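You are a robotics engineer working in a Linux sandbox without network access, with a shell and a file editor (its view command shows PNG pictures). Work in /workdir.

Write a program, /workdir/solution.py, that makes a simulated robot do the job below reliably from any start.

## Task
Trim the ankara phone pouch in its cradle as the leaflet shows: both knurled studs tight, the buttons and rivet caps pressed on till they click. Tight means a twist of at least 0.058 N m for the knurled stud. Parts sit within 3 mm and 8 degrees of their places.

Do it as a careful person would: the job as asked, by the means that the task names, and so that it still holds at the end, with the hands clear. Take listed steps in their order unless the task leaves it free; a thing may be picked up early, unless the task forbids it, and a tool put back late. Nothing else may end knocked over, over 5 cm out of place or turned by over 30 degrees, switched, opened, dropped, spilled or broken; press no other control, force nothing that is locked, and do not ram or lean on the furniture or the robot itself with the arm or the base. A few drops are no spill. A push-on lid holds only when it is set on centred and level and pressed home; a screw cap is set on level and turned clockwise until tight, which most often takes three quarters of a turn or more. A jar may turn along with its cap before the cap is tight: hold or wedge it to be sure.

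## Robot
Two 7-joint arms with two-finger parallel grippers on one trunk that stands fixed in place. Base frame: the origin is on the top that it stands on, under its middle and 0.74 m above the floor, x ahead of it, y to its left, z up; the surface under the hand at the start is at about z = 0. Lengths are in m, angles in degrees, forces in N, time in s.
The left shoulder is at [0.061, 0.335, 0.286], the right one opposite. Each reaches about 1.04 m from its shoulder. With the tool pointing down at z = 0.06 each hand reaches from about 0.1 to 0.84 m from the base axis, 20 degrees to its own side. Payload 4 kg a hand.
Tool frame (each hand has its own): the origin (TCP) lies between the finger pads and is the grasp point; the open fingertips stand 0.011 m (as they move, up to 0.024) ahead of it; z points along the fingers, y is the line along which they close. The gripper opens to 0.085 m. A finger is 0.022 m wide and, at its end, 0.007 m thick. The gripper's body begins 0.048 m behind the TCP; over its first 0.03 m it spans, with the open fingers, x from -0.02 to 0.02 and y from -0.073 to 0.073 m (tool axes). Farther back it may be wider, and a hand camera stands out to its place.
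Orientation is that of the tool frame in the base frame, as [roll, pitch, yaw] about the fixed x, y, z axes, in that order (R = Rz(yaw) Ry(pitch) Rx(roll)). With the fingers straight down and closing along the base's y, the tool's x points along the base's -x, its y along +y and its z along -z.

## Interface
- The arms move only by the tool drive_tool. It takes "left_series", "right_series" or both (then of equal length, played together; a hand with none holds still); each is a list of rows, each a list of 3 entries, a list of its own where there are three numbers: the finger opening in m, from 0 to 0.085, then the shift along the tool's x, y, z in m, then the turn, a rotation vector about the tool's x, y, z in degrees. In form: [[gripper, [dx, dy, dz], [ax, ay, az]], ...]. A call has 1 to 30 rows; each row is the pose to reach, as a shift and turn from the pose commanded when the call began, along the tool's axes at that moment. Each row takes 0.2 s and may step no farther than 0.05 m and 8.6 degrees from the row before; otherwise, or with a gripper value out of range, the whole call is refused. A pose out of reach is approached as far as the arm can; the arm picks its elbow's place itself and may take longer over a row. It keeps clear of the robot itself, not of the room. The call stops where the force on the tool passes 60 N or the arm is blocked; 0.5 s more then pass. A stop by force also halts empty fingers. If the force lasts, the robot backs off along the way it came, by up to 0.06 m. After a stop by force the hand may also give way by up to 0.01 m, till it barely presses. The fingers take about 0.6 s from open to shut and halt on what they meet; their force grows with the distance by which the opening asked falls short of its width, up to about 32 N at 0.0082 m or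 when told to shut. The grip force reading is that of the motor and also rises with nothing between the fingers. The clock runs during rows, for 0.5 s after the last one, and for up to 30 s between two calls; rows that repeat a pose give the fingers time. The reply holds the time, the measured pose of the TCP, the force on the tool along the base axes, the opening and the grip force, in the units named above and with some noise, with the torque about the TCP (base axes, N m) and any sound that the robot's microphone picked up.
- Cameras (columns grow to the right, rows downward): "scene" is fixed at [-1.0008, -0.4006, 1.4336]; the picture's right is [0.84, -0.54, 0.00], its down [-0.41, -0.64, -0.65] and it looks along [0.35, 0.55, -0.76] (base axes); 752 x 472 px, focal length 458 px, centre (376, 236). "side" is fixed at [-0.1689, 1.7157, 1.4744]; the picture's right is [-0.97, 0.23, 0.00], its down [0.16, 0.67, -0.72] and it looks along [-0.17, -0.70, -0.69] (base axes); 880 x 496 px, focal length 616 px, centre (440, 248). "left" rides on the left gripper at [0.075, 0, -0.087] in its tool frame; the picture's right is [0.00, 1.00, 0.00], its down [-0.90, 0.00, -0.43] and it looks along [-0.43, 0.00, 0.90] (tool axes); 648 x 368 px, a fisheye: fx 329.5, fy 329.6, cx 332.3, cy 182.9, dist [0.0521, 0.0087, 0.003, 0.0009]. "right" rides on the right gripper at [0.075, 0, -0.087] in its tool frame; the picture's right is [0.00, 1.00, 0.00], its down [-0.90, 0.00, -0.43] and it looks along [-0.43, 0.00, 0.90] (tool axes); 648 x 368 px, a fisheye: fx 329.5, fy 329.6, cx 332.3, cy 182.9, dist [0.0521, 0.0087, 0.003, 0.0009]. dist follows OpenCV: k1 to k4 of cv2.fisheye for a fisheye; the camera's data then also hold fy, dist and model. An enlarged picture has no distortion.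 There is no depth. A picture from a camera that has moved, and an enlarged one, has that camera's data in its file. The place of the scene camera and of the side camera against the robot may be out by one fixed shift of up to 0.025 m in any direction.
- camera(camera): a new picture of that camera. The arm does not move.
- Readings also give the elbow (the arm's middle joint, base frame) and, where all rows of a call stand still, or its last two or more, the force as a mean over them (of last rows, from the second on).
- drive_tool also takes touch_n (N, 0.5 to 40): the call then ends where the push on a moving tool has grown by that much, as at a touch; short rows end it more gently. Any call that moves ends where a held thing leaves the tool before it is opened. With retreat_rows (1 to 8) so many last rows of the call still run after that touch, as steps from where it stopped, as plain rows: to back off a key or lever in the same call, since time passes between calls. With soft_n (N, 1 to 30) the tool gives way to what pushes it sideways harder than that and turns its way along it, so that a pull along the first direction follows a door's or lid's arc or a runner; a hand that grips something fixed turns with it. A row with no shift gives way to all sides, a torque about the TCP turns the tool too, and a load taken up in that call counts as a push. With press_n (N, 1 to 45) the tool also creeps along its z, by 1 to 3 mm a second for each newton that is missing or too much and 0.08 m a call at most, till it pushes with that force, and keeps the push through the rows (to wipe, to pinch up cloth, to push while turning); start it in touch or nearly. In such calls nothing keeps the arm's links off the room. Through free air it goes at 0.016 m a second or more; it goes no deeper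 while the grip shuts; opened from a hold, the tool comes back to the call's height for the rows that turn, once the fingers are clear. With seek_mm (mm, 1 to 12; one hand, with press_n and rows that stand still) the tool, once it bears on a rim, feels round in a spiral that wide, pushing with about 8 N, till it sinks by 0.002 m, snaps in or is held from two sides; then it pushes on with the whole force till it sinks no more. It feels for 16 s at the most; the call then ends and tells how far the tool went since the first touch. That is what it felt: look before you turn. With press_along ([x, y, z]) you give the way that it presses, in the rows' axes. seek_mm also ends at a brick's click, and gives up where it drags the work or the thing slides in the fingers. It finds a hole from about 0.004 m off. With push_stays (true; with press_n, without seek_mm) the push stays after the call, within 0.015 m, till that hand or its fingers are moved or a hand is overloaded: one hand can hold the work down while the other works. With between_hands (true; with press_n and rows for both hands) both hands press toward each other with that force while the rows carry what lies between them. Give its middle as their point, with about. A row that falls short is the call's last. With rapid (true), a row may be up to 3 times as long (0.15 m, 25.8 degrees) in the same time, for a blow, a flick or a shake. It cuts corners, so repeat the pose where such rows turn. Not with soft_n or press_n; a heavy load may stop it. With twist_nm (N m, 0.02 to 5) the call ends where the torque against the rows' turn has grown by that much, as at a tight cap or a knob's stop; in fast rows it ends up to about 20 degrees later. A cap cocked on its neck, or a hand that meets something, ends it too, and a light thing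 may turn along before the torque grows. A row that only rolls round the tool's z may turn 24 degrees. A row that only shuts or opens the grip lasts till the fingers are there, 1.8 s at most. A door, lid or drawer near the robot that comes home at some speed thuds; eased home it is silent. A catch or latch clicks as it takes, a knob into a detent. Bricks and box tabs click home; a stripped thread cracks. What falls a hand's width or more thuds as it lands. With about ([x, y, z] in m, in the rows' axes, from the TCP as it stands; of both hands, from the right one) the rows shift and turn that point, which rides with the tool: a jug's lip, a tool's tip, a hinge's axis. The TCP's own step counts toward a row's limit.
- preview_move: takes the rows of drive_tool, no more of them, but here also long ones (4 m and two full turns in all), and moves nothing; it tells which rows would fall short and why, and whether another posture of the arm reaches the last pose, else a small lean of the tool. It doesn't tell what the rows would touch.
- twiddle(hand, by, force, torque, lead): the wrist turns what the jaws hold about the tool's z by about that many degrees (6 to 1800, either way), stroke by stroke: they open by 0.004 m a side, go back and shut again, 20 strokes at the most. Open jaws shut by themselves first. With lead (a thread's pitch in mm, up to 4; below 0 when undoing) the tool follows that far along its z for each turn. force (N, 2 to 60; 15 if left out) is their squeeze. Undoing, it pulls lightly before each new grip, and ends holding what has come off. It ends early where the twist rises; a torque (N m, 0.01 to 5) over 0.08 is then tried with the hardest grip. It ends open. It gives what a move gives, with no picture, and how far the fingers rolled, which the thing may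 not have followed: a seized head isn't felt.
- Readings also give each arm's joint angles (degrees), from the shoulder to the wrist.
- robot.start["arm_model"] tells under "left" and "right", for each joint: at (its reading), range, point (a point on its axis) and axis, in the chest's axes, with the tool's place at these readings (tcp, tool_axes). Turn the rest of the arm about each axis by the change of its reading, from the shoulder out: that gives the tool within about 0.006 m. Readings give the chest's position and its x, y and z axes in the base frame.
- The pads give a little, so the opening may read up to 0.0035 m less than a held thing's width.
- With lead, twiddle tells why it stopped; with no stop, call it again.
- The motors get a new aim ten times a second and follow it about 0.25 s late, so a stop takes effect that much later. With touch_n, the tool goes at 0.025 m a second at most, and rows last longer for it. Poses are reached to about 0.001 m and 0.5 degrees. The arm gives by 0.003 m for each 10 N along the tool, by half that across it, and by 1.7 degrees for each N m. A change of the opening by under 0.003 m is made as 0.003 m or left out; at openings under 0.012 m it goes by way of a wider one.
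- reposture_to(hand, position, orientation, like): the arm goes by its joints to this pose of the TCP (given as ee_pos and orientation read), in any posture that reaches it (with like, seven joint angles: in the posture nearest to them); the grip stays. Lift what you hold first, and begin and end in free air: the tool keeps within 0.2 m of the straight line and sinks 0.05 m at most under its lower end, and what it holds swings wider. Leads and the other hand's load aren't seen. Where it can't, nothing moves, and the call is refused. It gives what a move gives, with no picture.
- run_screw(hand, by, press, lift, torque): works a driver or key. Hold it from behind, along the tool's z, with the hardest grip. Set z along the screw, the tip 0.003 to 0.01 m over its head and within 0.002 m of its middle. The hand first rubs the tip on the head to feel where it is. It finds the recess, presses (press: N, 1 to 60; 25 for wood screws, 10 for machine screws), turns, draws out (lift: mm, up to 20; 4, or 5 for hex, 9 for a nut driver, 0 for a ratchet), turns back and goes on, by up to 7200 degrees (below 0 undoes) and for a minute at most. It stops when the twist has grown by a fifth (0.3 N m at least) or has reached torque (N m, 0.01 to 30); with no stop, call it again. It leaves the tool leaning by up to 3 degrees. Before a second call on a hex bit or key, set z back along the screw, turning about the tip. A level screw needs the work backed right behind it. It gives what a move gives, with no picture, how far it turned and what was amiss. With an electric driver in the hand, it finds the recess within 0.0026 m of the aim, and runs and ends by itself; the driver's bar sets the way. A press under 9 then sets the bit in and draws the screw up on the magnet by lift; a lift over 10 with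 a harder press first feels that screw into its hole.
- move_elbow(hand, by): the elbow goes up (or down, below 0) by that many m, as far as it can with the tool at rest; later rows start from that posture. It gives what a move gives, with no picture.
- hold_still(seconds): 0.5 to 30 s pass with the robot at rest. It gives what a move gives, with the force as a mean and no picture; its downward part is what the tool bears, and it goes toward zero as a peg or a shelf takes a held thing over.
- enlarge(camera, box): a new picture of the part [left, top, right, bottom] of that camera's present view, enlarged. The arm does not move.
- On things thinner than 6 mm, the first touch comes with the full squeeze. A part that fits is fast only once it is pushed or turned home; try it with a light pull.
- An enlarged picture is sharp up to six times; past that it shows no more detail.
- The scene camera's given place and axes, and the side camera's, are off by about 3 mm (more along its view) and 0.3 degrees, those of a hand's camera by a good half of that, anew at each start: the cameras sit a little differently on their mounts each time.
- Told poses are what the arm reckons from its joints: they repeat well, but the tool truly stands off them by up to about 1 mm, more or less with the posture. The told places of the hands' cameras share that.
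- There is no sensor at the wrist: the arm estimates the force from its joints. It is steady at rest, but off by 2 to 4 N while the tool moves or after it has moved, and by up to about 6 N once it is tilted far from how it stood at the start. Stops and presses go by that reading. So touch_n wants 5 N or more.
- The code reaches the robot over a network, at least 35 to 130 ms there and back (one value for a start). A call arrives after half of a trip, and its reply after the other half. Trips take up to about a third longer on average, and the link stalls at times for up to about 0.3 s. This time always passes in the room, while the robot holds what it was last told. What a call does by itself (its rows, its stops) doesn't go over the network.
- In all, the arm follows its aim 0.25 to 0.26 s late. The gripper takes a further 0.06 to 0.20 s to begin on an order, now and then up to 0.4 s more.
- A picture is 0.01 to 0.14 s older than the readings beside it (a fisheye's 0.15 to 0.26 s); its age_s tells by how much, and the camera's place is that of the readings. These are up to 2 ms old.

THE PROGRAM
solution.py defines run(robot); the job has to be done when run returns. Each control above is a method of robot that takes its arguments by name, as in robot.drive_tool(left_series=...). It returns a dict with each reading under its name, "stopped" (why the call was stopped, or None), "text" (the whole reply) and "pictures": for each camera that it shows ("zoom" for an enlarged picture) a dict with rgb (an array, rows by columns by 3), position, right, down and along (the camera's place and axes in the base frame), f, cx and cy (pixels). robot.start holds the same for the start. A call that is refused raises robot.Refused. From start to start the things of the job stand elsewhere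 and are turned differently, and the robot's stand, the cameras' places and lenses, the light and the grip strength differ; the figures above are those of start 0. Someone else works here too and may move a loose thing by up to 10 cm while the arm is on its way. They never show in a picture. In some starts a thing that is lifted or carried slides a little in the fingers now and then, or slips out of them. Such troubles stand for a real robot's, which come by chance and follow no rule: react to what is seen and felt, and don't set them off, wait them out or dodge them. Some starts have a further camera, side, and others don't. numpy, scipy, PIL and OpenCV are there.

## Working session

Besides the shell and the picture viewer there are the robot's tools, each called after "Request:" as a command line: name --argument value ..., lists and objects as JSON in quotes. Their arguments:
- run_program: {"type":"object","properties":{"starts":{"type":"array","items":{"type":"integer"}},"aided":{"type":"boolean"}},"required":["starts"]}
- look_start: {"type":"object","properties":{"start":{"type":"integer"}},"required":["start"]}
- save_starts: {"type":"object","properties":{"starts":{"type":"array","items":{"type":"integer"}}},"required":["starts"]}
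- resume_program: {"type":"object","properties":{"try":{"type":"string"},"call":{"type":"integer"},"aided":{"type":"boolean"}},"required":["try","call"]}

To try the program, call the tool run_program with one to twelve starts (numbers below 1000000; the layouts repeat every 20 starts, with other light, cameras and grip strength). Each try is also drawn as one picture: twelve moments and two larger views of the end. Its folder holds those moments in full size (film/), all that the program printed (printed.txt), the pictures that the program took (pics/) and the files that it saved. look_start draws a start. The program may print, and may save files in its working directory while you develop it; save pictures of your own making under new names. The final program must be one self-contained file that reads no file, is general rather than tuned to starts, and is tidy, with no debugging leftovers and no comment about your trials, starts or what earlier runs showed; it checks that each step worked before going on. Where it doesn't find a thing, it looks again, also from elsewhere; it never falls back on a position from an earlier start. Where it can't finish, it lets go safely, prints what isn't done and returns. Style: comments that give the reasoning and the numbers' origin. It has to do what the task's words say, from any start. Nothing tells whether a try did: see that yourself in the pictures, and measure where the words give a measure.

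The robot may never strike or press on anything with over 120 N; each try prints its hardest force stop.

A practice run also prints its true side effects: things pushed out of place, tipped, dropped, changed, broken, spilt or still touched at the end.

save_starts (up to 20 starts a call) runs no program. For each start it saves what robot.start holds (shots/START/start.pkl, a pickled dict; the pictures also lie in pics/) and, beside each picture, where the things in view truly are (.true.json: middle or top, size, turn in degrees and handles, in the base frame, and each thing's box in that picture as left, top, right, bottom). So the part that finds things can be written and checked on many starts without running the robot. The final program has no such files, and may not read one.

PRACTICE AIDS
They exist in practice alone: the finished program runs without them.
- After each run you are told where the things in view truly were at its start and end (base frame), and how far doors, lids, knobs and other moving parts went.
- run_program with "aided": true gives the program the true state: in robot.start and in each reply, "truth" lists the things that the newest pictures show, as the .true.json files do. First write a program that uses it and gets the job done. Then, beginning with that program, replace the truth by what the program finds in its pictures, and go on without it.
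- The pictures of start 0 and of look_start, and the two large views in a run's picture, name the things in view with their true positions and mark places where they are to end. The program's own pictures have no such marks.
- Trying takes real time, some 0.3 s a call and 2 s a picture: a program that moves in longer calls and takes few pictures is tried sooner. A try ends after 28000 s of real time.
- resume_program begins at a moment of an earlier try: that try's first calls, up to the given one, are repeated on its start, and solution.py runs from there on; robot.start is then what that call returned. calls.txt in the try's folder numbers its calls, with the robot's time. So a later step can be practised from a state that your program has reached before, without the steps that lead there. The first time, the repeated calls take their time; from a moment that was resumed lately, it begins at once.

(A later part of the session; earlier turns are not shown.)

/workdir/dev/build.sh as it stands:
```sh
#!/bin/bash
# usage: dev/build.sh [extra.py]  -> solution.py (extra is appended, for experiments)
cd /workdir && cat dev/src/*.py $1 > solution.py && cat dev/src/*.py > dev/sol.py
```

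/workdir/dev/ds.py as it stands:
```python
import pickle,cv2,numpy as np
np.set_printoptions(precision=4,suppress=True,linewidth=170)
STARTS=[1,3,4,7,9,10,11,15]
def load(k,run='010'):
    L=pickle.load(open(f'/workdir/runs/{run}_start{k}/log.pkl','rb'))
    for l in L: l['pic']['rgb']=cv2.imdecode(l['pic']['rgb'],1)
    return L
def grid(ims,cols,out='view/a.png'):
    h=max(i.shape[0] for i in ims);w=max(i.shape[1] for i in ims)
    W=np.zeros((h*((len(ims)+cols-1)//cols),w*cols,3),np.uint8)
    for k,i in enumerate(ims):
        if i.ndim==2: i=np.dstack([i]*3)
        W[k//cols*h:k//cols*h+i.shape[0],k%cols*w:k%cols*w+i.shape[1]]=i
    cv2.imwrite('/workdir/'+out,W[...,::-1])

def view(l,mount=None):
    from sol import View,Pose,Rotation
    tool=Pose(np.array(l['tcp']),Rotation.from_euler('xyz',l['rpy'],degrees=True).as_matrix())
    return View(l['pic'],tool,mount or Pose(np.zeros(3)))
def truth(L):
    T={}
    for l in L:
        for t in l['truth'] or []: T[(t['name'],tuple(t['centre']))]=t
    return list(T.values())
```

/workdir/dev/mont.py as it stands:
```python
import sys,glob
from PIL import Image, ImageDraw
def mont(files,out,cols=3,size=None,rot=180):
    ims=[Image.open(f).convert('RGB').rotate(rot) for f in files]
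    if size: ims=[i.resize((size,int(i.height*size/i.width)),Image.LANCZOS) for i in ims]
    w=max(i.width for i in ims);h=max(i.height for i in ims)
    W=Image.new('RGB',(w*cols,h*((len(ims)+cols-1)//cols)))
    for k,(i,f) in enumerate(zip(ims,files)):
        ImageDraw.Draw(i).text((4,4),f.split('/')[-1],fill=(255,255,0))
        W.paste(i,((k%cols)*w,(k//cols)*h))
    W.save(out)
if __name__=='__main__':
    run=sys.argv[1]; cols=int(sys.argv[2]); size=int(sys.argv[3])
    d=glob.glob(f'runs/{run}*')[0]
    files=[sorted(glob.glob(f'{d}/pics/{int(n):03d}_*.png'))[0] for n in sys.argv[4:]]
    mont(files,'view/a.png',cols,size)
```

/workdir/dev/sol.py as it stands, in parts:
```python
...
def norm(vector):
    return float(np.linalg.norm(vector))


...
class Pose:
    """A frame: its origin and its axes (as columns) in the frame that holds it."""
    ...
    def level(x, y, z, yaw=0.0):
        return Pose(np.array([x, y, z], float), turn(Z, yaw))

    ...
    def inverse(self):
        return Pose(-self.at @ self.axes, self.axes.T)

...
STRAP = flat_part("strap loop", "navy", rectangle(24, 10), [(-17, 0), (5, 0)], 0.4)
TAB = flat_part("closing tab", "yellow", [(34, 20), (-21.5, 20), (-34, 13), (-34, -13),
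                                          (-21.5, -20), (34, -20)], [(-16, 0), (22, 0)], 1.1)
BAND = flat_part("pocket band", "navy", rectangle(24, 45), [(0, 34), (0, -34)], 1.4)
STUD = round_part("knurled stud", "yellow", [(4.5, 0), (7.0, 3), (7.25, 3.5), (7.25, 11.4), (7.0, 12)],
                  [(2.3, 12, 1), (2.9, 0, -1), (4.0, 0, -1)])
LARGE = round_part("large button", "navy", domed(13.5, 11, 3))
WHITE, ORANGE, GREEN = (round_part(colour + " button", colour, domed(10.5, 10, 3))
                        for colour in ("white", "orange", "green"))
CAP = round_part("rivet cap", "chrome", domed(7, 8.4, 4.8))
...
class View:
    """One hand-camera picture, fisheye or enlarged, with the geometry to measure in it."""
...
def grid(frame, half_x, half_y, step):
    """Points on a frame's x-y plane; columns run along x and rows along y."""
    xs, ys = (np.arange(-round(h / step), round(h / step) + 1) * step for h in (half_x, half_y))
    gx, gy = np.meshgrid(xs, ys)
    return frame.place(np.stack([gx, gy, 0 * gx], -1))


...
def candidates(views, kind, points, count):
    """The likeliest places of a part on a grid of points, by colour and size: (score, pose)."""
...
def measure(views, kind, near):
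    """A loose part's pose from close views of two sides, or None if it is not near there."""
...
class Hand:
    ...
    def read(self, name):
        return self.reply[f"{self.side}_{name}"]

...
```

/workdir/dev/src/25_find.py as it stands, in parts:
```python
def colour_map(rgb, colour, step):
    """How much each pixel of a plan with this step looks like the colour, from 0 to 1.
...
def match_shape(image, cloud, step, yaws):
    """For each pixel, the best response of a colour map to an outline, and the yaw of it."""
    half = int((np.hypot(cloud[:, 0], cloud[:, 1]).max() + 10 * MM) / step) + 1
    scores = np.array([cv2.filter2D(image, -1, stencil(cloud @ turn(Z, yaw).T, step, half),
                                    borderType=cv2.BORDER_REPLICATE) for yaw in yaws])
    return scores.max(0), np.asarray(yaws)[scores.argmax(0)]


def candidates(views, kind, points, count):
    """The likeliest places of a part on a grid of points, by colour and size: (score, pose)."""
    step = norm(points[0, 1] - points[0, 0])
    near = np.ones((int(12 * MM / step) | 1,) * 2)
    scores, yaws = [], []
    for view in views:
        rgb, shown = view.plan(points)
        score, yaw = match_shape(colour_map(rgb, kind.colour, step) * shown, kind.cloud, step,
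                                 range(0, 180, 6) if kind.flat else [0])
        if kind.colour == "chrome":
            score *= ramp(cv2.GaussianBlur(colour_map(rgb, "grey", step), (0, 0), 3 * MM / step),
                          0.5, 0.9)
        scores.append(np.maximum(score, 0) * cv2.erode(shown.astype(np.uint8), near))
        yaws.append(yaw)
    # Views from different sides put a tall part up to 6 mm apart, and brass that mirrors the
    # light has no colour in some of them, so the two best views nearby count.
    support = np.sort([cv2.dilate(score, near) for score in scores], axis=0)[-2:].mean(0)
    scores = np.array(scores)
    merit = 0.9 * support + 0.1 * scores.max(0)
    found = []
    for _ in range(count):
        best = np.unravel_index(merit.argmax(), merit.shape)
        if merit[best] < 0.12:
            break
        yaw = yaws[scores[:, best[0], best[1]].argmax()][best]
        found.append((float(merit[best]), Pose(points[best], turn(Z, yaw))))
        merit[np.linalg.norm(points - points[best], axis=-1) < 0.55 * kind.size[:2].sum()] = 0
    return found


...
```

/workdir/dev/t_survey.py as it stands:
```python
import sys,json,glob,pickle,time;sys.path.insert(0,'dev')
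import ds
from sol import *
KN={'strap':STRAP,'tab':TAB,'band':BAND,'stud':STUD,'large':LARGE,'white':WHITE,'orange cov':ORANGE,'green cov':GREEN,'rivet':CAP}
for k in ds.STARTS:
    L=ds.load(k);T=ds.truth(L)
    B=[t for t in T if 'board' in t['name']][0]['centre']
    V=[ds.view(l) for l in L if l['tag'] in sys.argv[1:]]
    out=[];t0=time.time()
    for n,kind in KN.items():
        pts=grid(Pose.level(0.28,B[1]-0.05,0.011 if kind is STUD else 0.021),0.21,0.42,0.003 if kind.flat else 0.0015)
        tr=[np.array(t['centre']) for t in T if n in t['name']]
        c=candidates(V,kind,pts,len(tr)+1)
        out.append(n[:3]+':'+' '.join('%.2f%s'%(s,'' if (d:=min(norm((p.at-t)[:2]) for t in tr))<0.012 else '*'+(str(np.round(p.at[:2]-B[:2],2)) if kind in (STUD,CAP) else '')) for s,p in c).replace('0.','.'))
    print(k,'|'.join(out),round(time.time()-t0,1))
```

```bash
cd /workdir
for k in 7 8; do echo "== $k"; grep "on_pins\|press_n\|measure\|> inspect\|plan " runs/012_start$k/trace.txt | sed 's/TRUE.* q=/q=/; s/P([^)]*) -> Plan/Plan/; s/ rolled=None stop=None//; s/press_along[^]]*]//' | cut -c12-150 | tail -n +10 | grep -v "> inspect" | head -62; done | head -75
```

```text
== 7
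  measure [V,V] strap [344.0, 230.5, 21.0] -> P(338.5,201.1,27.0 y-90.1 t0.0)  q=0.16,0.58,0.05,0.15,0.21,0.58
 plan  strap-35 Plan(5.0 right S(338.5,204.1,52.5 y-90 l0) S(266.8,204.8,52.0 y-90 l0) a0)
  measure [V,V] strap [361.8, 84.8, 21.0] -> P(363.9,84.5,17.0 y-90.0 t0.0)  q=0.92,0.92,0.92,0.84,0.84,0.95
 plan  strap-35 Plan(0.0 right S(363.9,87.5,41.3 y-90 l0) S(266.8,204.8,50.8 y-90 l0) a0)
  on_pins  R strap-35 P(-3.0,-0.4,24.6 y-180.0 t179.8) -> True h=0.1 F=[-0.5, 1.3, 2.5]
  on_pins  R strap-35 P(-3.0,-0.4,24.6 y-180.0 t179.8) -> True h=0.1 F=[-0.5, 1.3, 2.5]
 height_on_pins  R strap-35 -> 0.001024  q=0.85
  measure [V,V] knurled [402.3, -116.2, 11.0] -> P(403.4,-117.3,0.0 y0.0 t0.0)  q=0.67,0.46,0.45,0.40,0.48,0.67
 plan  knurled35 Plan(5.0 right S(403.4,-117.3,26.5 y-135 l0) S(338.5,197.0,57.2 y-135 l0) a0) cpu1.7
  on_pins  R knurled35 P(0.1,-0.4,26.6 y45.0 t179.8) -> True h=4.3 F=[-0.5, -0.7, 6.2]
  on_pins  R knurled35 P(0.1,-0.4,26.6 y45.0 t179.8) -> True h=4.3 F=[-0.5, -0.7, 6.2]
 height_on_pins  R knurled35 -> 0.003879  q=0.74
 height_on_pins  R knurled35 -> -0.0002731  q=0.65
  measure [V,V] knurled [432.3, 113.3, 11.0] -> P(429.7,112.7,9.0 y0.0 t0.0)  q=0.55,0.39,0.42,0.33,0.41,0.63
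 plan  knurled-35 Plan(0.0 right S(429.7,112.7,35.5 y-135 l0) S(267.5,195.4,57.1 y-134 l0) a0)
  on_pins  R knurled-35 P(0.6,-0.5,26.5 y44.7 t179.9) -> True h=4.5 F=[1.4, 0.5, 1.4]
  on_pins  R knurled-35 P(0.6,-0.5,26.5 y44.7 t179.9) -> True h=4.5 F=[1.4, 0.5, 1.4]
 height_on_pins  R knurled-35 -> 0.003813  q=0.69
 height_on_pins  R knurled-35 -> -0.000487  q=0.76
  measure [V,V] closing [286.8, 57.8, 21.0] -> P(288.9,58.4,17.0 y-90.0 t0.0)  q=0.83,0.84,0.84,0.49,0.83,0.84
 plan  closing0 Plan(0.0 left S(288.9,58.4,33.9 y-180 l0) S(302.6,196.0,43.5 y-179 l0) a0)
  on_pins  L closing0 P(-1.1,0.2,16.7 y91.2 t179.7) -> True h=0.6 F=[0.7, -1.6, 0.3]
  on_pins  L closing0 P(-1.1,0.2,16.7 y91.2 t179.7) -> True h=0.6 F=[0.7, -1.6, 0.3]
 height_on_pins  L closing0 -> -0.000252  q=0.78
  measure [V,V] large [286.8, -15.7, 21.0] -> P(286.8,-15.1,17.0 y0.0 t0.0)  q=0.80,0.21,0.17,0.27,0.23,0.81
 plan  large0 Plan(0.0 left S(286.8,-15.1,40.9 y-165 l0) S(303.9,211.2,54.2 y-164 l0) a0)
  on_pins  L large0 P(-0.7,0.7,24.5 y14.7 t179.6) -> True h=1.5 F=[-2.0, 1.4, 3.4]
  on_pins  L large0 P(-0.7,0.7,24.5 y14.7 t179.6) -> True h=1.5 F=[-2.0, 1.4, 3.4]
 height_on_pins  L large0 -> 0.001395  q=0.98
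  drive_tool {'press_n': 25, '} z=[0.3043, 0.2102, 0.0659] F=[-1.5, 3.6, 25.2] heard=snap
 height_on_pins  L large0 -> 0.0005325  q=0.98
  measure [V,V] white [271.8, 404.3, 21.0] -> P(273.8,404.5,17.0 y0.0 t0.0)  q=0.95,0.33,0.26,0.25,0.21,0.92
 plan  white31 Plan(3.3 left S(279.6,406.1,41.1 y-165 l-6) S(340.4,259.3,51.1 y-164 l-6) a-4)
  on_pins  L white31 P(-3.4,1.0,24.5 y14.6 t173.8) -> True h=1.2 F=[0.9, 1.2, 2.4]
  on_pins  L white31 P(-3.4,1.0,24.5 y14.6 t173.8) -> True h=1.2 F=[0.9, 1.2, 2.4]
 height_on_pins  L white31 -> 0.001121  q=0.98
  drive_tool {'press_n': 25, '} z=[0.3342, 0.2577, 0.0605] F=[-3.1, 1.0, 24.6] heard=snap
 height_on_pins  L white31 -> 0.0003898  q=0.95
  measure [V,V] orange [273.3, 515.3, 21.0] -> P(273.6,514.6,17.0 y0.0 t0.0)  q=1.00,0.39,0.25,0.21,0.20,1.00
 plan  orange0 Plan(1.3 left S(277.6,514.6,41.3 y-180 l0) S(308.2,257.4,51.3 y-179 l0) a-4)
  on_pins  L orange0 P(-4.0,0.3,24.2 y-0.2 t179.6) -> True h=1.3 F=[0.9, 1.3, 3.5]
  on_pins  L orange0 P(-4.0,0.3,24.2 y-0.2 t179.6) -> True h=1.3 F=[0.9, 1.3, 3.5]
 height_on_pins  L orange0 -> 0.001897  q=0.98
  drive_tool {'press_n': 25, '} z=[0.305, 0.2576, 0.0604] F=[-0.1, 1.3, 24.8] heard=snap
 height_on_pins  L orange0 -> 0.0006936  q=0.94
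  measure [V,V] green [273.3, 459.8, 21.0] -> P(273.7,459.6,17.0 y0.0 t0.0)  q=1.00,0.34,0.26,0.29,0.16,1.00
 plan  green-31 Plan(2.0 left S(275.7,459.6,41.1 y-180 l-6) S(275.3,256.7,51.1 y-179 l-6) a0)
  on_pins  L green-31 P(-0.1,0.4,24.2 y-0.2 t174.0) -> True h=1.0 F=[0.9, -1.0, 0.3]
  on_pins  L green-31 P(-0.1,0.4,24.2 y-0.2 t174.0) -> True h=1.0 F=[0.9, -1.0, 0.3]
 height_on_pins  L green-31 -> 0.001752  q=0.92
  drive_tool {'press_n': 25, '} z=[0.2713, 0.2582, 0.0599] F=[-2.1, -7.3, 23.9] heard=snap
 height_on_pins  R green-31 -> 0.0002723  q=0.89
  measure [V,V] pocket [373.8, 435.8, 21.0] -> P(378.8,439.8,17.0 y90.0 t0.0)  q=0.53,0.53,0.53,0.53,0.24,0.53
 plan  pocket0 Plan(6.4 left S(380.9,439.8,38.3 y-180 l-6) S(303.9,307.1,48.6 y-179 l-6) a0)
  on_pins  L pocket0 P(0.2,-0.0,21.6 y-90.1 t173.8) -> True h=1.2 F=[1.1, -1.1, 0.1]
  on_pins  L pocket0 P(0.2,-0.0,21.6 y-90.1 t173.8) -> True h=1.2 F=[1.1, -1.1, 0.1]
 height_on_pins  L pocket0 -> 0.0006014  q=0.56
  measure [V,V] rivet [349.8, 509.3, 21.0] -> P(353.5,514.8,17.0 y0.0 t0.0)  q=0.73,0.07,0.17,0.19,0.03,0.77
 plan  rivet34 Plan(0.0 left S(353.5,514.8,41.5 y-165 l0) S(337.2,307.5,55.4 y-164 l0) a0)
  on_pins  L rivet34 P(-0.9,0.4,24.5 y14.9 t179.7) -> False h=4.9 F=[-0.5, 0.4, -0.6]
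  drive_tool {'press_n': 12, ', 'seek_mm': 3} z=[0.3373, 0.3079, 0.0558] F=[-0.2, 0.2, 4.0] heard=None rolled=None stop=stopped in row 5 (l
  on_pins  L rivet34 P(-0.9,0.4,24.5 y14.9 t179.7) -> True h=2.2 F=[0.9, 0.9, -1.1]
== 8
 !! set_down Trouble: the right arm stopped: stopped in row 4 (right hand): the held thing left the tool; the commanded pose is now the mea
!! mount Trouble: the right arm stopped: stopped in row 4 (right hand): the held thing left the tool; the commanded pose is now the measure
  measure [V,V] strap [361.7, 80.4, 21.0] -> P(361.8,84.4,17.0 y-90.5 t0.0)  q=0.69,0.69,0.67,0.65,0.69,0.93
 plan  strap-35 Plan(0.0 right S(361.8,87.4,41.3 y-91 l0) S(266.8,203.3,51.4 y-90 l0) a0)
  on_pins  R strap-35 P(-2.5,0.1,24.1 y-179.7 t179.9) -> True h=-0.3 F=[0.5, -0.2, 1.5]
  on_pins  R strap-35 P(-2.5,0.1,24.1 y-179.7 t179.9) -> True h=-0.3 F=[0.5, -0.2, 1.5]
 height_on_pins  R strap-35 -> 0.0007687  q=0.85
  measure [V,V] knurled [184.7, 29.4, 11.0] -> P(182.7,34.0,0.0 y0.0 t0.0)  q=0.64,0.43,0.46,0.47,0.43,0.70
 plan  knurled35 Plan(5.0 right S(182.7,34.0,26.5 y-135 l0) S(336.8,195.7,57.6 y-135 l0) a0) cpu1.6
  on_pins  R knurled35 P(-0.7,0.4,26.3 y44.8 t179.9) -> True h=3.8 F=[-0.4, -1.8, 3.6]
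  on_pins  R knurled35 P(-0.7,0.4,26.3 y44.8 t179.9) -> True h=3.8 F=[-0.4, -1.8, 3.6]
```

```bash
cd /workdir; for k in 0 3 7 12 19; do echo "== $k"; grep "  loose" runs/012_start$k/trace.txt | head -9 | sed 's/ y-\?[0-9.]* t0//g' | cut -c14-150; done | grep "==\|strap\|knurled\|rivet\|white"; echo; grep "locate\|> " runs/012_start3/trace.txt | cut -c1-100 | head -40; grep -h "seek" runs/012_start*/trace.txt | cut -c1-250
```

```text
== 0
loose white (271,306) (522,204) (522,82) (524,-78) (452,-159)  TRUE [272, 305, 22]
loose strap (360,-14) (362,-110) (338,214) (341,133) (338,175)  TRUE [362, -24, 19] [362, -119, 19] [61, 731, 9]
loose knurled (442,246) (494,211) (436,231) (451,259) (486,198)  TRUE [439, 242, 15] [499, 212, 6]
loose rivet (408,414) (352,414) (350,-142) (516,322) (397,402)  TRUE [407, 415, 21] [352, 415, 21]
== 3
loose white (272,303) (514,353) (329,-13) (328,-45) (490,-57)  TRUE [272, 305, 22]
loose strap (362,-12) (365,-111) (341,210) (341,150) (341,111)  TRUE [362, -24, 19] [362, -119, 19] [60, 731, 9]
loose knurled (470,-208) (227,96) (236,83) (218,83) (484,-217)  TRUE [227, 93, 15] [470, -208, 6]
loose rivet (350,410) (402,413) (509,328) (358,423) (215,230)  TRUE [407, 415, 21] [352, 415, 21]
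== 7
loose white (275,404) (518,466) (450,-62) (503,55) (230,-62)  TRUE [272, 405, 22]
loose strap (365,-9) (341,312) (344,231) (338,270) (290,-18)  TRUE [362, 76, 19] [362, -19, 19]
loose knurled (406,-114) (434,114) (396,-128)  TRUE [403, -117, 6] [428, 113, 15]
loose rivet (352,513) (407,514) (347,498) (512,403) (399,501)  TRUE [407, 515, 21] [352, 515, 21]
== 12
loose white (268,303) (508,81) (448,-162) (85,287) (220,-162)  TRUE [272, 305, 22]
loose strap (362,-4) (358,-112) (334,212) (337,158) (340,119)  TRUE [362, -24, 19] [362, -119, 19] [61, 731, 9]
loose knurled (484,209) (160,-99) (476,195) (498,218)  TRUE [491, 213, 6] [164, -97, 6]
loose rivet (350,416) (403,416) (342,402) (396,402) (511,324)  TRUE [407, 415, 21] [352, 415, 21]
== 19
loose white (272,308) (534,318) (509,78) (456,-157) (352,416)  TRUE [272, 305, 22]
loose strap (362,-111) (362,-15) (344,129) (341,213) (341,174)  TRUE [362, -24, 19] [362, -119, 19] [61, 731, 9]
loose knurled (368,285) (224,-37) (374,270) (218,-52) (374,300)  TRUE [365, 281, 15] [224, -39, 15]
loose rivet (354,416) (408,416) (350,400) (344,428) (530,304)  TRUE [407, 415, 21] [352, 415, 21]

   0     0 > find_pouch 
  11     9 find_pouch  -> [V,V,V,V]
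  11     9 > survey  [V,V,V,V]
  27    22 > calibrate  L
  36    43  solve_mount [V,V,V] [P(301.3,149.0,25.5 y-89.9 t0.2),P(302.2,148.8,25.5 y-89.9 t0.2),P(3
  36    43 > calibrate  R q=0.70,0.68,0.74
  46    60  solve_mount [V,V,V] [P(303.4,149.6,29.0 y-89.8 t0.2),P(303.3,148.3,29.5 y-89.9 t0.1),P(3
  46    60 > mount  strap35 q=0.79,0.70,0.64
  46    60  > inspect  strap P(362.0,-12.0,21.0 y90.0 t0.0)
  51    66   measure [V,V] strap [362.0, -12.0, 21.0] -> P(362.1,-15.9,17.0 y-89.9 t0.0)  TRUE [362,
  51    66  inspect  -> P(362.1,-15.9,17.0 y-89.9 t0.0)
  52    66  plan  strap35 P(362.1,-15.9,17.0 y-89.9 t0.0) -> Plan(0.0 right S(362.1,-12.9,41.3 y-90 
  52    66  > grip  R strap P(362.1,-15.9,17.0 y-89.9 t0.0) Plan(0.0 right S(362.1,-12.9,41.3 y-90 l
  54    70   refit  R strap P(362.1,-15.9,17.0 y-89.9 t0.0) 0.0045 -> P(362.0,-15.7,17.0 y-89.8 t0.0
  57    74   hold  R strap -> None gap 20.0 F 17
  58    74   refit  R strap P(361.9,-15.7,17.0 y-89.8 t0.0) 0.0015 -> P(362.1,-15.6,17.0 y-89.9 t0.0
  58    74  grip  -> P(-2.5,0.2,24.0 y179.9 t179.9)
  58    74  > set_down  R strap35 P(-2.5,0.2,24.0 y179.9 t179.9) S(337.6,103.9,51.3 y-90 l0)
  60    78   hold  R strap -> None gap 20.0 F 17
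  61    78   locate True P(302.0,148.9,27.2 y-89.8 t0.0)
  62    78   refit  R strap P(337.5,101.4,44.0 y-89.9 t0.0) 0.0025 -> P(337.4,100.9,44.0 y-89.9 t0.0
  64    83   on_pins  R strap35 P(-3.0,0.1,24.0 y179.9 t179.9) -> True h=0.1 F=[0.7, -0.8, 0.8]
  64    83   on_pins  R strap35 P(-3.0,0.1,24.0 y179.9 t179.9) -> True h=0.1 F=[0.7, -0.8, 0.8]
  68    88   locate True P(302.0,148.7,26.9 y-89.8 t0.0)
  69    88  height_on_pins  R strap35 -> -0.0004617  TRUE [337, 93, 29] y-90.0 t0 [362, -119, 19] y-
  69    88 > mount  strap-35
  69    88  > inspect  strap P(365.0,-111.0,21.0 y90.0 t0.0)
  74    93   measure [V,V] strap [365.0, -111.0, 21.0] -> P(361.9,-110.7,17.0 y-89.9 t0.0)  TRUE [33
  74    93  inspect  -> P(361.9,-110.7,17.0 y-89.9 t0.0)
  75    93  plan  strap-35 P(361.9,-110.7,17.0 y-89.9 t0.0) -> Plan(0.0 right S(361.9,-107.7,41.3 y-
  75    93  > grip  R strap P(361.9,-110.7,17.0 y-89.9 t0.0) Plan(0.0 right S(361.9,-107.7,41.3 y-90
  77    96   refit  R strap P(361.9,-110.7,17.0 y-89.9 t0.0) 0.0045 -> P(361.7,-110.7,17.0 y-89.8 t0
  81   101   hold  R strap -> None gap 20.0 F 16
  82   101   refit  R strap P(362.0,-110.7,17.0 y-89.8 t0.0) 0.0015 -> P(362.3,-110.7,17.0 y-89.9 t0
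  82   101  grip  -> P(-3.1,0.3,24.3 y179.9 t179.9)
  82   101  > set_down  R strap-35 P(-3.1,0.3,24.3 y179.9 t179.9) S(267.2,103.6,51.2 y-90 l0)
  84   106   hold  R strap -> None gap 20.0 F 16
  85   106   locate True P(302.0,149.6,27.3 y-89.7 t0.0)
  86   106   refit  R strap P(266.8,100.6,43.2 y-89.5 t0.3) 0.0025 -> P(267.1,100.7,43.2 y-89.5 t0.3
  91   114   on_pins  R strap-35 P(-3.0,0.5,24.3 y179.9 t179.9) -> True h=-0.4 F=[1.1, -0.3, 1.4]
 121   166   drive_tool {'press_n': 12, 'press_along': [0.0, 0.0, 0.9999999999999999], 'seek_mm': 3} z=[0.3401, 0.0931, 0.0605] F=[-5.6, 5.1, 6.7] heard=None rolled=None stop=None
 536  1010   drive_tool {'press_n': 12, 'press_along': [0.0, 0.0, 1.0], 'seek_mm': 3} z=[0.3373, 0.3079, 0.0558] F=[-0.2, 0.2, 4.0] heard=None rolled=None stop=stopped in row 5 (left hand): it sank and bears again, or is held from two sides; the comm
```

```bash
cd /workdir; ls runs/012_start7/pics | head -30 | tr '\n' ' '; cat runs/012_start7/pics/$(ls runs/012_start7/pics | grep json | sed -n 12p) | cut -c1-600; grep -n "locate" runs/012_start7/trace.txt | sed -n '1p;2p;28,33p' | cut -c1-60; ls runs/012_start7/pics | grep png | tail -32 | tr '\n' ' '
```

```text
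000_left.json 000_left.png 000_right.json 000_right.png 000_scene.json 000_scene.png 000_side.json 000_side.png 005_right.json 005_right.png 006_zoom.json 006_zoom.png 007_zoom.json 007_zoom.png 010_right.json 010_right.png 011_zoom.json 011_zoom.png 012_zoom.json 012_zoom.png 016_right.json 016_right.png 017_zoom.json 017_zoom.png 018_zoom.json 018_zoom.png 021_right.json 021_right.png 022_zoom.json 022_zoom.png {"position": [0.2482, -0.0607, 0.3761], "right": [0.0007, 1.0, -0.0025], "down": [0.8337, 0.0008, 0.5523], "along": [0.5523, -0.0024, -0.8337], "f": 497.2, "cx": 635.1, "cy": 476.7, "age_s": 0.187}
30:  66    83   locate True P(301.8,250.1,26.6 y-90.0 t0.0)
35:  76    96   locate True P(301.8,249.8,26.4 y-90.0 t0.0)
260: 471   931   locate True P(304.2,248.1,27.0 y-89.1 t0.0)
263: 476   939   locate True P(302.5,248.8,27.0 y-89.1 t0.0)
266: 483   949   locate True P(302.6,249.1,27.2 y-89.2 t0.0)
281: 503   972   locate True P(304.7,249.0,26.8 y-89.2 t0.0)
285: 511   982   locate True P(304.4,248.9,27.0 y-88.9 t0.0)
299: 529  1000   locate True P(304.6,249.3,27.4 y-89.0 t0.0)
584_zoom.png 587_zoom.png 597_zoom.png 598_zoom.png 601_zoom.png 603_zoom.png 606_zoom.png 611_zoom.png 614_zoom.png 615_zoom.png 622_zoom.png 623_zoom.png 627_zoom.png 628_zoom.png 633_right.png 634_zoom.png 635_zoom.png 638_right.png 639_zoom.png 640_zoom.png 644_right.png 645_zoom.png 646_zoom.png 649_right.png 650_zoom.png 651_zoom.png 655_left.png 656_zoom.png 657_zoom.png 660_left.png 661_zoom.png 662_zoom.png 
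```

```bash
cd /workdir; python3 dev/mont.py 012_start7 3 520 5 6 7 634 635 $(ls runs/012_start7/pics | grep png | sed -n 26p | cut -c1-3)
```

```text
(no output)
```

View /workdir/view/a.png

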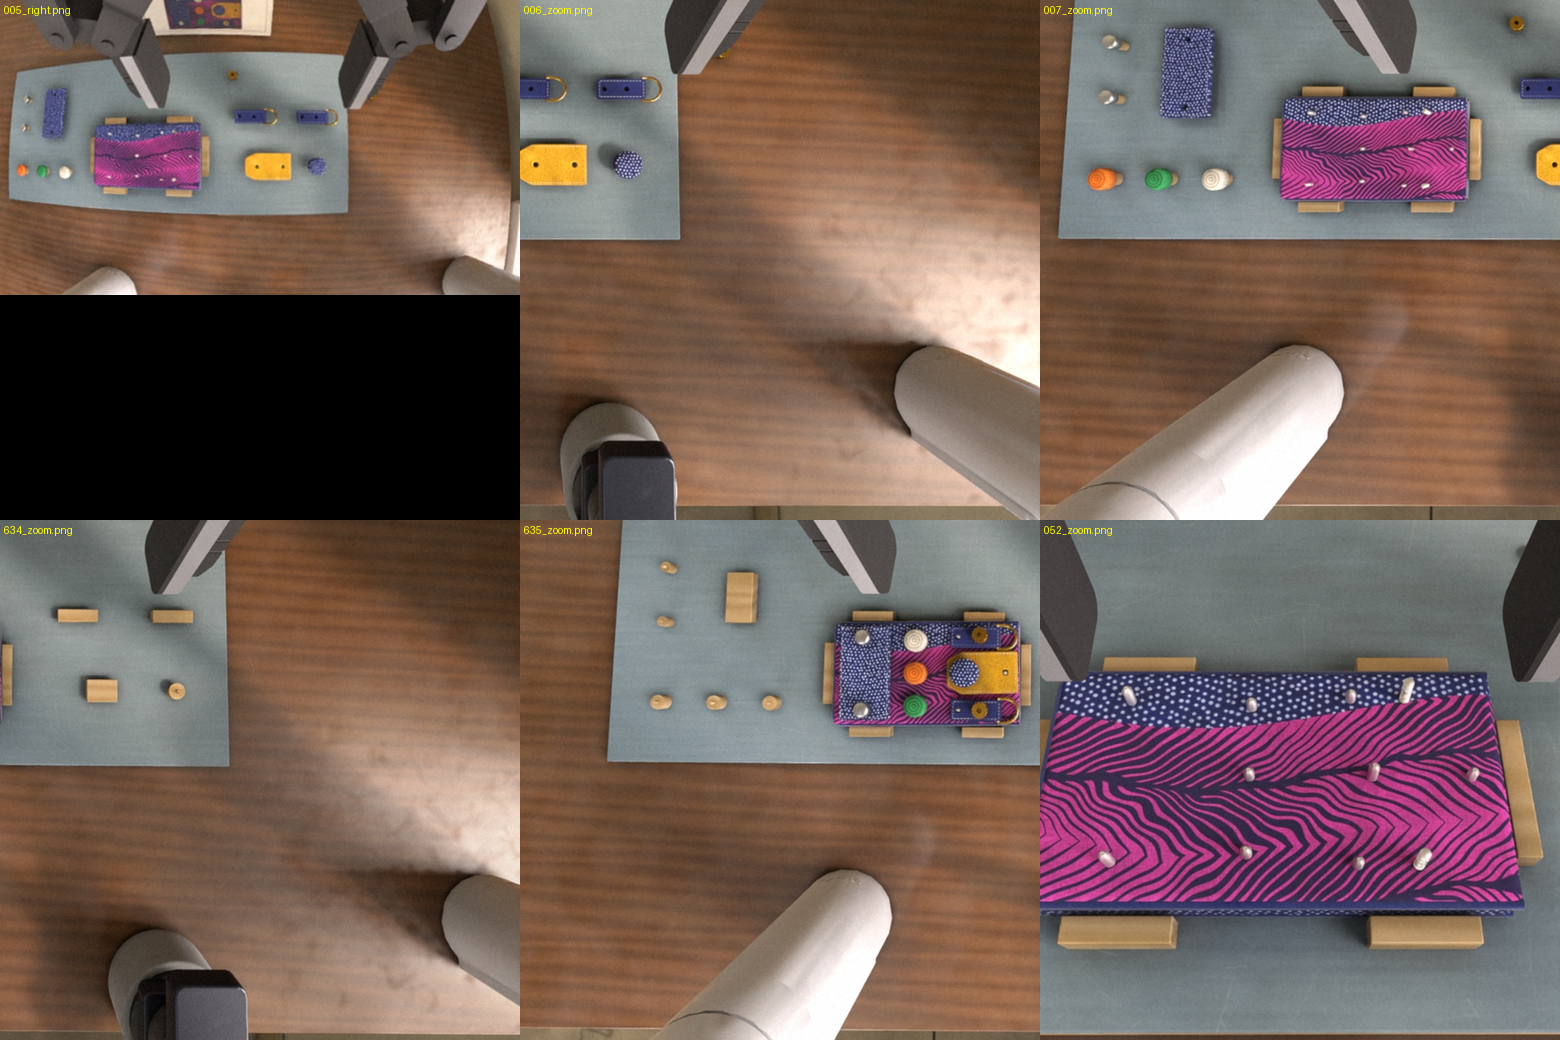

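```bash
cd /workdir; cat > dev/rp.py <<'E'
"""Views from a run's saved pictures."""
import sys,glob,json,os,pickle;sys.path.insert(0,'/workdir/dev')
import numpy as np, cv2, ds
from sol import *
from PIL import Image
_s=pickle.load(open('/workdir/shots/0/start.pkl','rb'))
def _told(p): return Pose(np.array(p['position'],float),np.array([p[n] for n in ('right','down','along')],float).T)
KN={'strap loop':STRAP,'tab':TAB,'band':BAND,'stud':STUD,'large':LARGE,'white':WHITE,'orange cov':ORANGE,'green cov':GREEN,'rivet':CAP}
def pic(run,n):
    f=[f for f in glob.glob(f'/workdir/runs/{run}/pics/{n:03d}_*.png') if 'scene' not in f and 'side' not in f][0]
    p=json.load(open(f[:-4]+'.json'));p['rgb']=np.array(Image.open(f).convert('RGB'));return p
def numbers(run): return sorted({int(os.path.basename(f)[:3]) for f in glob.glob(f'/workdir/runs/{run}/pics/*.png')})
def view(run,n,mount=None):
    p=pic(run,n)
    rel=Pose(np.array([0.075,0,-0.087]),np.array([[0,1,0],[-0.902,0,-0.431],[-0.431,0,0.902]]).T)
    tool=_told(p)@rel.inverse()
    return View(p,tool,mount or Pose(np.zeros(3)))
def truth0(k):
    T={}
    for f in glob.glob(f'/workdir/shots/{k%20}/pics/*.true.json'):
        d=json.load(open(f))
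        for t in (d if isinstance(d,list) else d['things']): T[(t['name'],tuple(t['centre']))]=t
    return list(T.values())
E
cat > dev/t_survey2.py <<'E'
from rp import *
import time
for k in [0,2,3,4,5,6,7,8,11,12,14,19]:
    run=f'012_start{k}';T=truth0(k)
    ns=[n for n in numbers(run) if 0<n<40]
    V=[view(run,n) for n in ns]
    last=max(i for i,v in enumerate(V) if v.dist is not None)+3;V=V[:last]
    x,y=[t for t in T if 'phone' in t['name']][0]['centre'][:2]
    out=[];t0=time.time()
    for n,kind in KN.items():
        if sys.argv[1:] and n.split()[0] not in sys.argv[1:]: continue
        pts=grid(Pose.level(x+0.06,y-0.06,0.011 if kind is STUD else 0.021),0.3,0.48,0.003 if kind.flat else 0.0015)
        tr=[np.array(t['centre']) for t in T if n in t['name']]
        c=[c for c in candidates(V,kind,pts,10) if c[1].at[0]<x+0.21 or abs(c[1].at[1]-y)>0.24][:len(tr)+1]
        out.append(n[:3]+':'+' '.join('%.2f%s'%(s,'' if (d:=min(norm((p.at-t)[:2]) for t in tr))<0.024 else '*'+(str(np.round((p.at[:2]-[x,y])*1000).astype(int)) if s>.3 else '')) for s,p in c).replace('0.','.'))
    print(k,len(V),'|'.join(out),round(time.time()-t0,1))
E
cd dev; python3 t_survey2.py
```

```text
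0 15 str:.96 .96*[ 42 189] .95|tab:.82|ban:.92 .36*[39 42]|stu:.87 .87 .63|lar:.95 .59*[106 173]|whi:.96 .47*[ 150 -309]|ora:.90 .21*|gre:.95|riv:.84 .80 .49*[  48 -291] 7.1
2 15 str:.88 .80 .78*[ 42 189]|tab:.82|ban:.86 .33*[30 48]|stu:.91 .90 .32|lar:.83 .56*[103 176]|whi:.95 .51*[ 208 -198]|ora:.92 .19*|gre:.93|riv:.85 .74 .57 7.2
3 15 str:.86 .79 .77*[ 45 186]|tab:.84|ban:.79 .31*[33 51]|stu:.97 .84 .32|lar:.74 .55*[103 173]|whi:.97 .46*[  27 -164]|ora:.94 .47*[178 -74]|gre:.94|riv:.83 .79 .52*[207 174] 7.2
4 18 str:.93 .89 .67*[ 96 204]|tab:.82|ban:.90 .36*[39 45]|stu:.90 .87 .40|lar:.90*[ 45 180] .87|whi:.94 .58*[194 255]|ora:.85 .18*|gre:.96|riv:.84 .82 .48*[-100  -36] 8.4
5 18 str:.94*[ 42 186] .94 .94|tab:.81|ban:.90 .36*[39 42]|stu:.85 .82 .30*[  -6 -172]|lar:.93 .91*[ 42 173]|whi:.95 .51*[ 198 -208]|ora:.87|gre:.95|riv:.86 .79 .52 9.0
6 15 str:.92 .92 .83*[ 42 186]|tab:.83|ban:.83 .35*[36 39]|stu:.93 .85 .21*|lar:.88 .60*[102 170]|whi:.95 .53*[ 208 -165]|ora:.91 .15*|gre:.95|riv:.82 .80 .77 7.6
7 18 str:.89 .87 .83*[ 45 186]|tab:.82|ban:.85 .32*[39 36]|stu:.94 .81 .42*[ -21 -169]|lar:.83*[  62 -174] .82*[ 46 172]|whi:.96 .52*[ 147 -312]|ora:.87 .21*|gre:.94|riv:.83 .81 .52 8.9
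8 18 str:.83*[ 42 186] .82 .81|tab:.82|ban:.80 .32*[36 39]|stu:.91 .88 .55*[  -6 -176]|lar:.82*[ 42 172] .77*[  55 -177]|whi:.95 .55*[198 188]|ora:.87 .24*|gre:.95|riv:.86 .84 .73 9.3
11 18 str:.89 .86 .62*[39 63]|tab:.84|ban:.82 .35*[39 39]|stu:.97 .90 .28*|lar:.85*[ 45 177] .83|whi:.94 .65*[ 146 -312]|ora:.91 .21*|gre:.95|riv:.86 .85 .62 9.4
12 15 str:.90 .88 .86*[ 42 186]|tab:.82|ban:.85 .36*[36 39]|stu:.92 .88 .26|lar:.89 .60*[103 171]|whi:.95 .53*[ 204 -198]|ora:.91 .20*|gre:.95|riv:.87 .83 .73 7.7
14 18 str:.85*[ 45 186] .84 .83|tab:.84|ban:.81 .32*[39 39]|stu:.91 .89 .29*|lar:.79*[ 43 177] .79|whi:.97 .73*[ 147 -310]|ora:.91 .32*[-183 -236]|gre:.96|riv:.80 .80 .62 9.3
19 15 str:.90 .89 .83*[ 45 186]|tab:.86|ban:.80 .28*|stu:.93 .89 .60|lar:.86 .56*[103 176]|whi:.94 .51*[ 190 -242]|ora:.93 .27*|gre:.94|riv:.78 .70 .46 7.6
```

```bash
cd /workdir; python3 - <<'E'
p='dev/src/25_find.py'; s=open(p).read()
s=s.replace('''        score, yaw = match_shape(colour_map(rgb, kind.colour, step) * shown, kind.cloud, step,
                                 range(0, 180, 6) if kind.flat else [0])
''','''        # What is hidden may have any colour: else a corner of the band would pass for a strap.
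        image = np.where(shown, colour_map(rgb, kind.colour, step), 0.5).astype(np.float32)
        score, yaw = match_shape(image, kind.cloud, step, range(0, 180, 6) if kind.flat else [0])
''')
s=s.replace("scores.append(np.maximum(score, 0) * cv2.erode(shown.astype(np.uint8), near))","scores.append(np.maximum(score, 0))")
open(p,'w').write(s)
E
dev/build.sh; cd dev; python3 t_survey2.py; cd ..; python3 dev/t_survey.py survey surveyz
```

```text
0 15 str:.95 .95 .64*[36 63]|tab:.82|ban:.92 .36*[36 42]|stu:.87 .86 .30|lar:.95 .52*[  58 -174]|whi:.96 .39*[-54 -46]|ora:.90 .21*|gre:.95|riv:.84 .80 .43 8.2
2 15 str:.83 .80 .59*[36 63]|tab:.82|ban:.86 .33*[30 48]|stu:.91 .88 .26|lar:.83 .50*[  55 -172]|whi:.95 .51*[ 208 -198]|ora:.92 .19*|gre:.93|riv:.85 .74 .47 8.1
3 15 str:.79 .78 .59*[39 63]|tab:.84|ban:.79 .31*[33 51]|stu:.97 .84 .31|lar:.74 .51*[  60 -174]|whi:.97 .42*[  27 -190]|ora:.94 .29*|gre:.94|riv:.82 .79 .34*[-198  160] 7.8
4 18 str:.91 .89 .65*[36 66]|tab:.82|ban:.90 .36*[39 45]|stu:.89 .87 .40|lar:.87 .52*[  62 -266]|whi:.94 .58*[194 255]|ora:.84 .18*|gre:.96|riv:.84 .82 .48*[-100  -36] 9.6
5 18 str:.94 .94 .66*[39 63]|tab:.81|ban:.90 .35*[42 39]|stu:.85 .82 .22|lar:.93 .52*[  60 -177]|whi:.95 .51*[ 198 -208]|ora:.83|gre:.95|riv:.81 .79 .52 9.6
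6 15 str:.92 .92 .63*[36 60]|tab:.83|ban:.83 .34*[36 39]|stu:.93 .85 .18|lar:.88 .51*[  57 -249]|whi:.95 .53*[ 208 -165]|ora:.91 .15*|gre:.95|riv:.81 .80 .71 7.9
7 18 str:.89 .87 .62*[39 63]|tab:.82|ban:.85 .31*[42 39]|stu:.94 .81 .17*|lar:.77 .56*[  62 -174]|whi:.96 .50*[ 201 -195]|ora:.87 .21*|gre:.92|riv:.83 .81 .39 9.7
8 18 str:.82 .77 .64*[33 60]|tab:.82|ban:.80 .31*[36 39]|stu:.91 .88 .23*|lar:.77 .52*[  55 -159]|whi:.95 .54*[ 195 -124]|ora:.87 .24*|gre:.92|riv:.86 .84 .64 9.3
11 18 str:.89 .86 .62*[39 63]|tab:.84|ban:.82 .35*[39 39]|stu:.96 .90 .18|lar:.83 .51*[  60 -252]|whi:.94 .60*[207 209]|ora:.89 .21*|gre:.95|riv:.86 .85 .62 8.9
12 15 str:.90 .88 .63*[33 60]|tab:.82|ban:.85 .34*[27 39]|stu:.92 .88 .26|lar:.89 .51*[  55 -177]|whi:.95 .53*[ 204 -198]|ora:.91 .20*|gre:.95|riv:.87 .83 .66 7.6
14 18 str:.84 .83 .61*[39 66]|tab:.84|ban:.81 .31*[42 39]|stu:.91 .89 .18|lar:.79 .53*[  60 -268]|whi:.97 .55*[205 150]|ora:.87 .32*[-183 -236]|gre:.96|riv:.80 .80 .51 9.4
19 15 str:.90 .89 .57*[ 42 -21]|tab:.86|ban:.80 .28*|stu:.93 .89 .60|lar:.86 .52*[  60 -174]|whi:.94 .51*[ 190 -242]|ora:.93 .22*|gre:.94|riv:.78 .70 .32 7.8
1 str:.95 .95 .67*|tab:.84|ban:.91 .35*|stu:.90 .75 .38|lar:.95 .53*|whi:.94 .35*|ora:.86 .28*|gre:.95|riv:.84 .80 .44 7.0
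3 str:.84 .82 .61*|tab:.84|ban:.80 .30*|stu:.96 .88 .49*[-.11 -.07]|lar:.76 .55*|whi:.96 .49*|ora:.94 .33*|gre:.94|riv:.82 .81 .39 6.8
4 str:.95 .90* .66*|tab:.83|ban:.90 .36*|stu:.88 .79 .27*[-.13 -.03]|lar:.91 .52*|whi:.93 .57*|ora:.82 .26*|gre:.96|riv:.84 .80 .43*[-.14 -.04] 6.7
7 str:.89 .88 .62*|tab:.83|ban:.84 .31*|stu:.93 .87 .76*[ .1  -.13]|lar:.83 .51*|whi:.96 .36*|ora:.85 .21*|gre:.94|riv:.86 .81 .46*[.02 .25] 6.2
9 str:.91 .91 .64*|tab:.83|ban:.90 .35*|stu:.91 .85 .26*[-.03 -.38]|lar:.92 .52*|whi:.95 .47*|ora:.83 .16*|gre:.96|riv:.80 .79 .64 6.8
10 str:.90 .89 .63*|tab:.84|ban:.81 .36*|stu:.88 .78 .21*[ .07 -.28]|lar:.81 .55*|whi:.87 .35*|ora:.85 .19*|gre:.94|riv:.80 .75 .62*[-.1  -.29] 6.7
11 str:.87 .85 .63*|tab:.85|ban:.82 .34*|stu:.97 .92 .80*[ .14 -.11]|lar:.82 .51*|whi:.95 .60*|ora:.89 .24*|gre:.94|riv:.87 .82 .58*[.06 .27] 6.8
15 str:.93* .92 .62*|tab:.84|ban:.86 .34*|stu:.90 .77 .66*[-.16 -.23]|lar:.90 .52*|whi:.96 .33*|ora:.92 .14*|gre:.94|riv:.79 .76 .62*[.01 .25] 6.8
```

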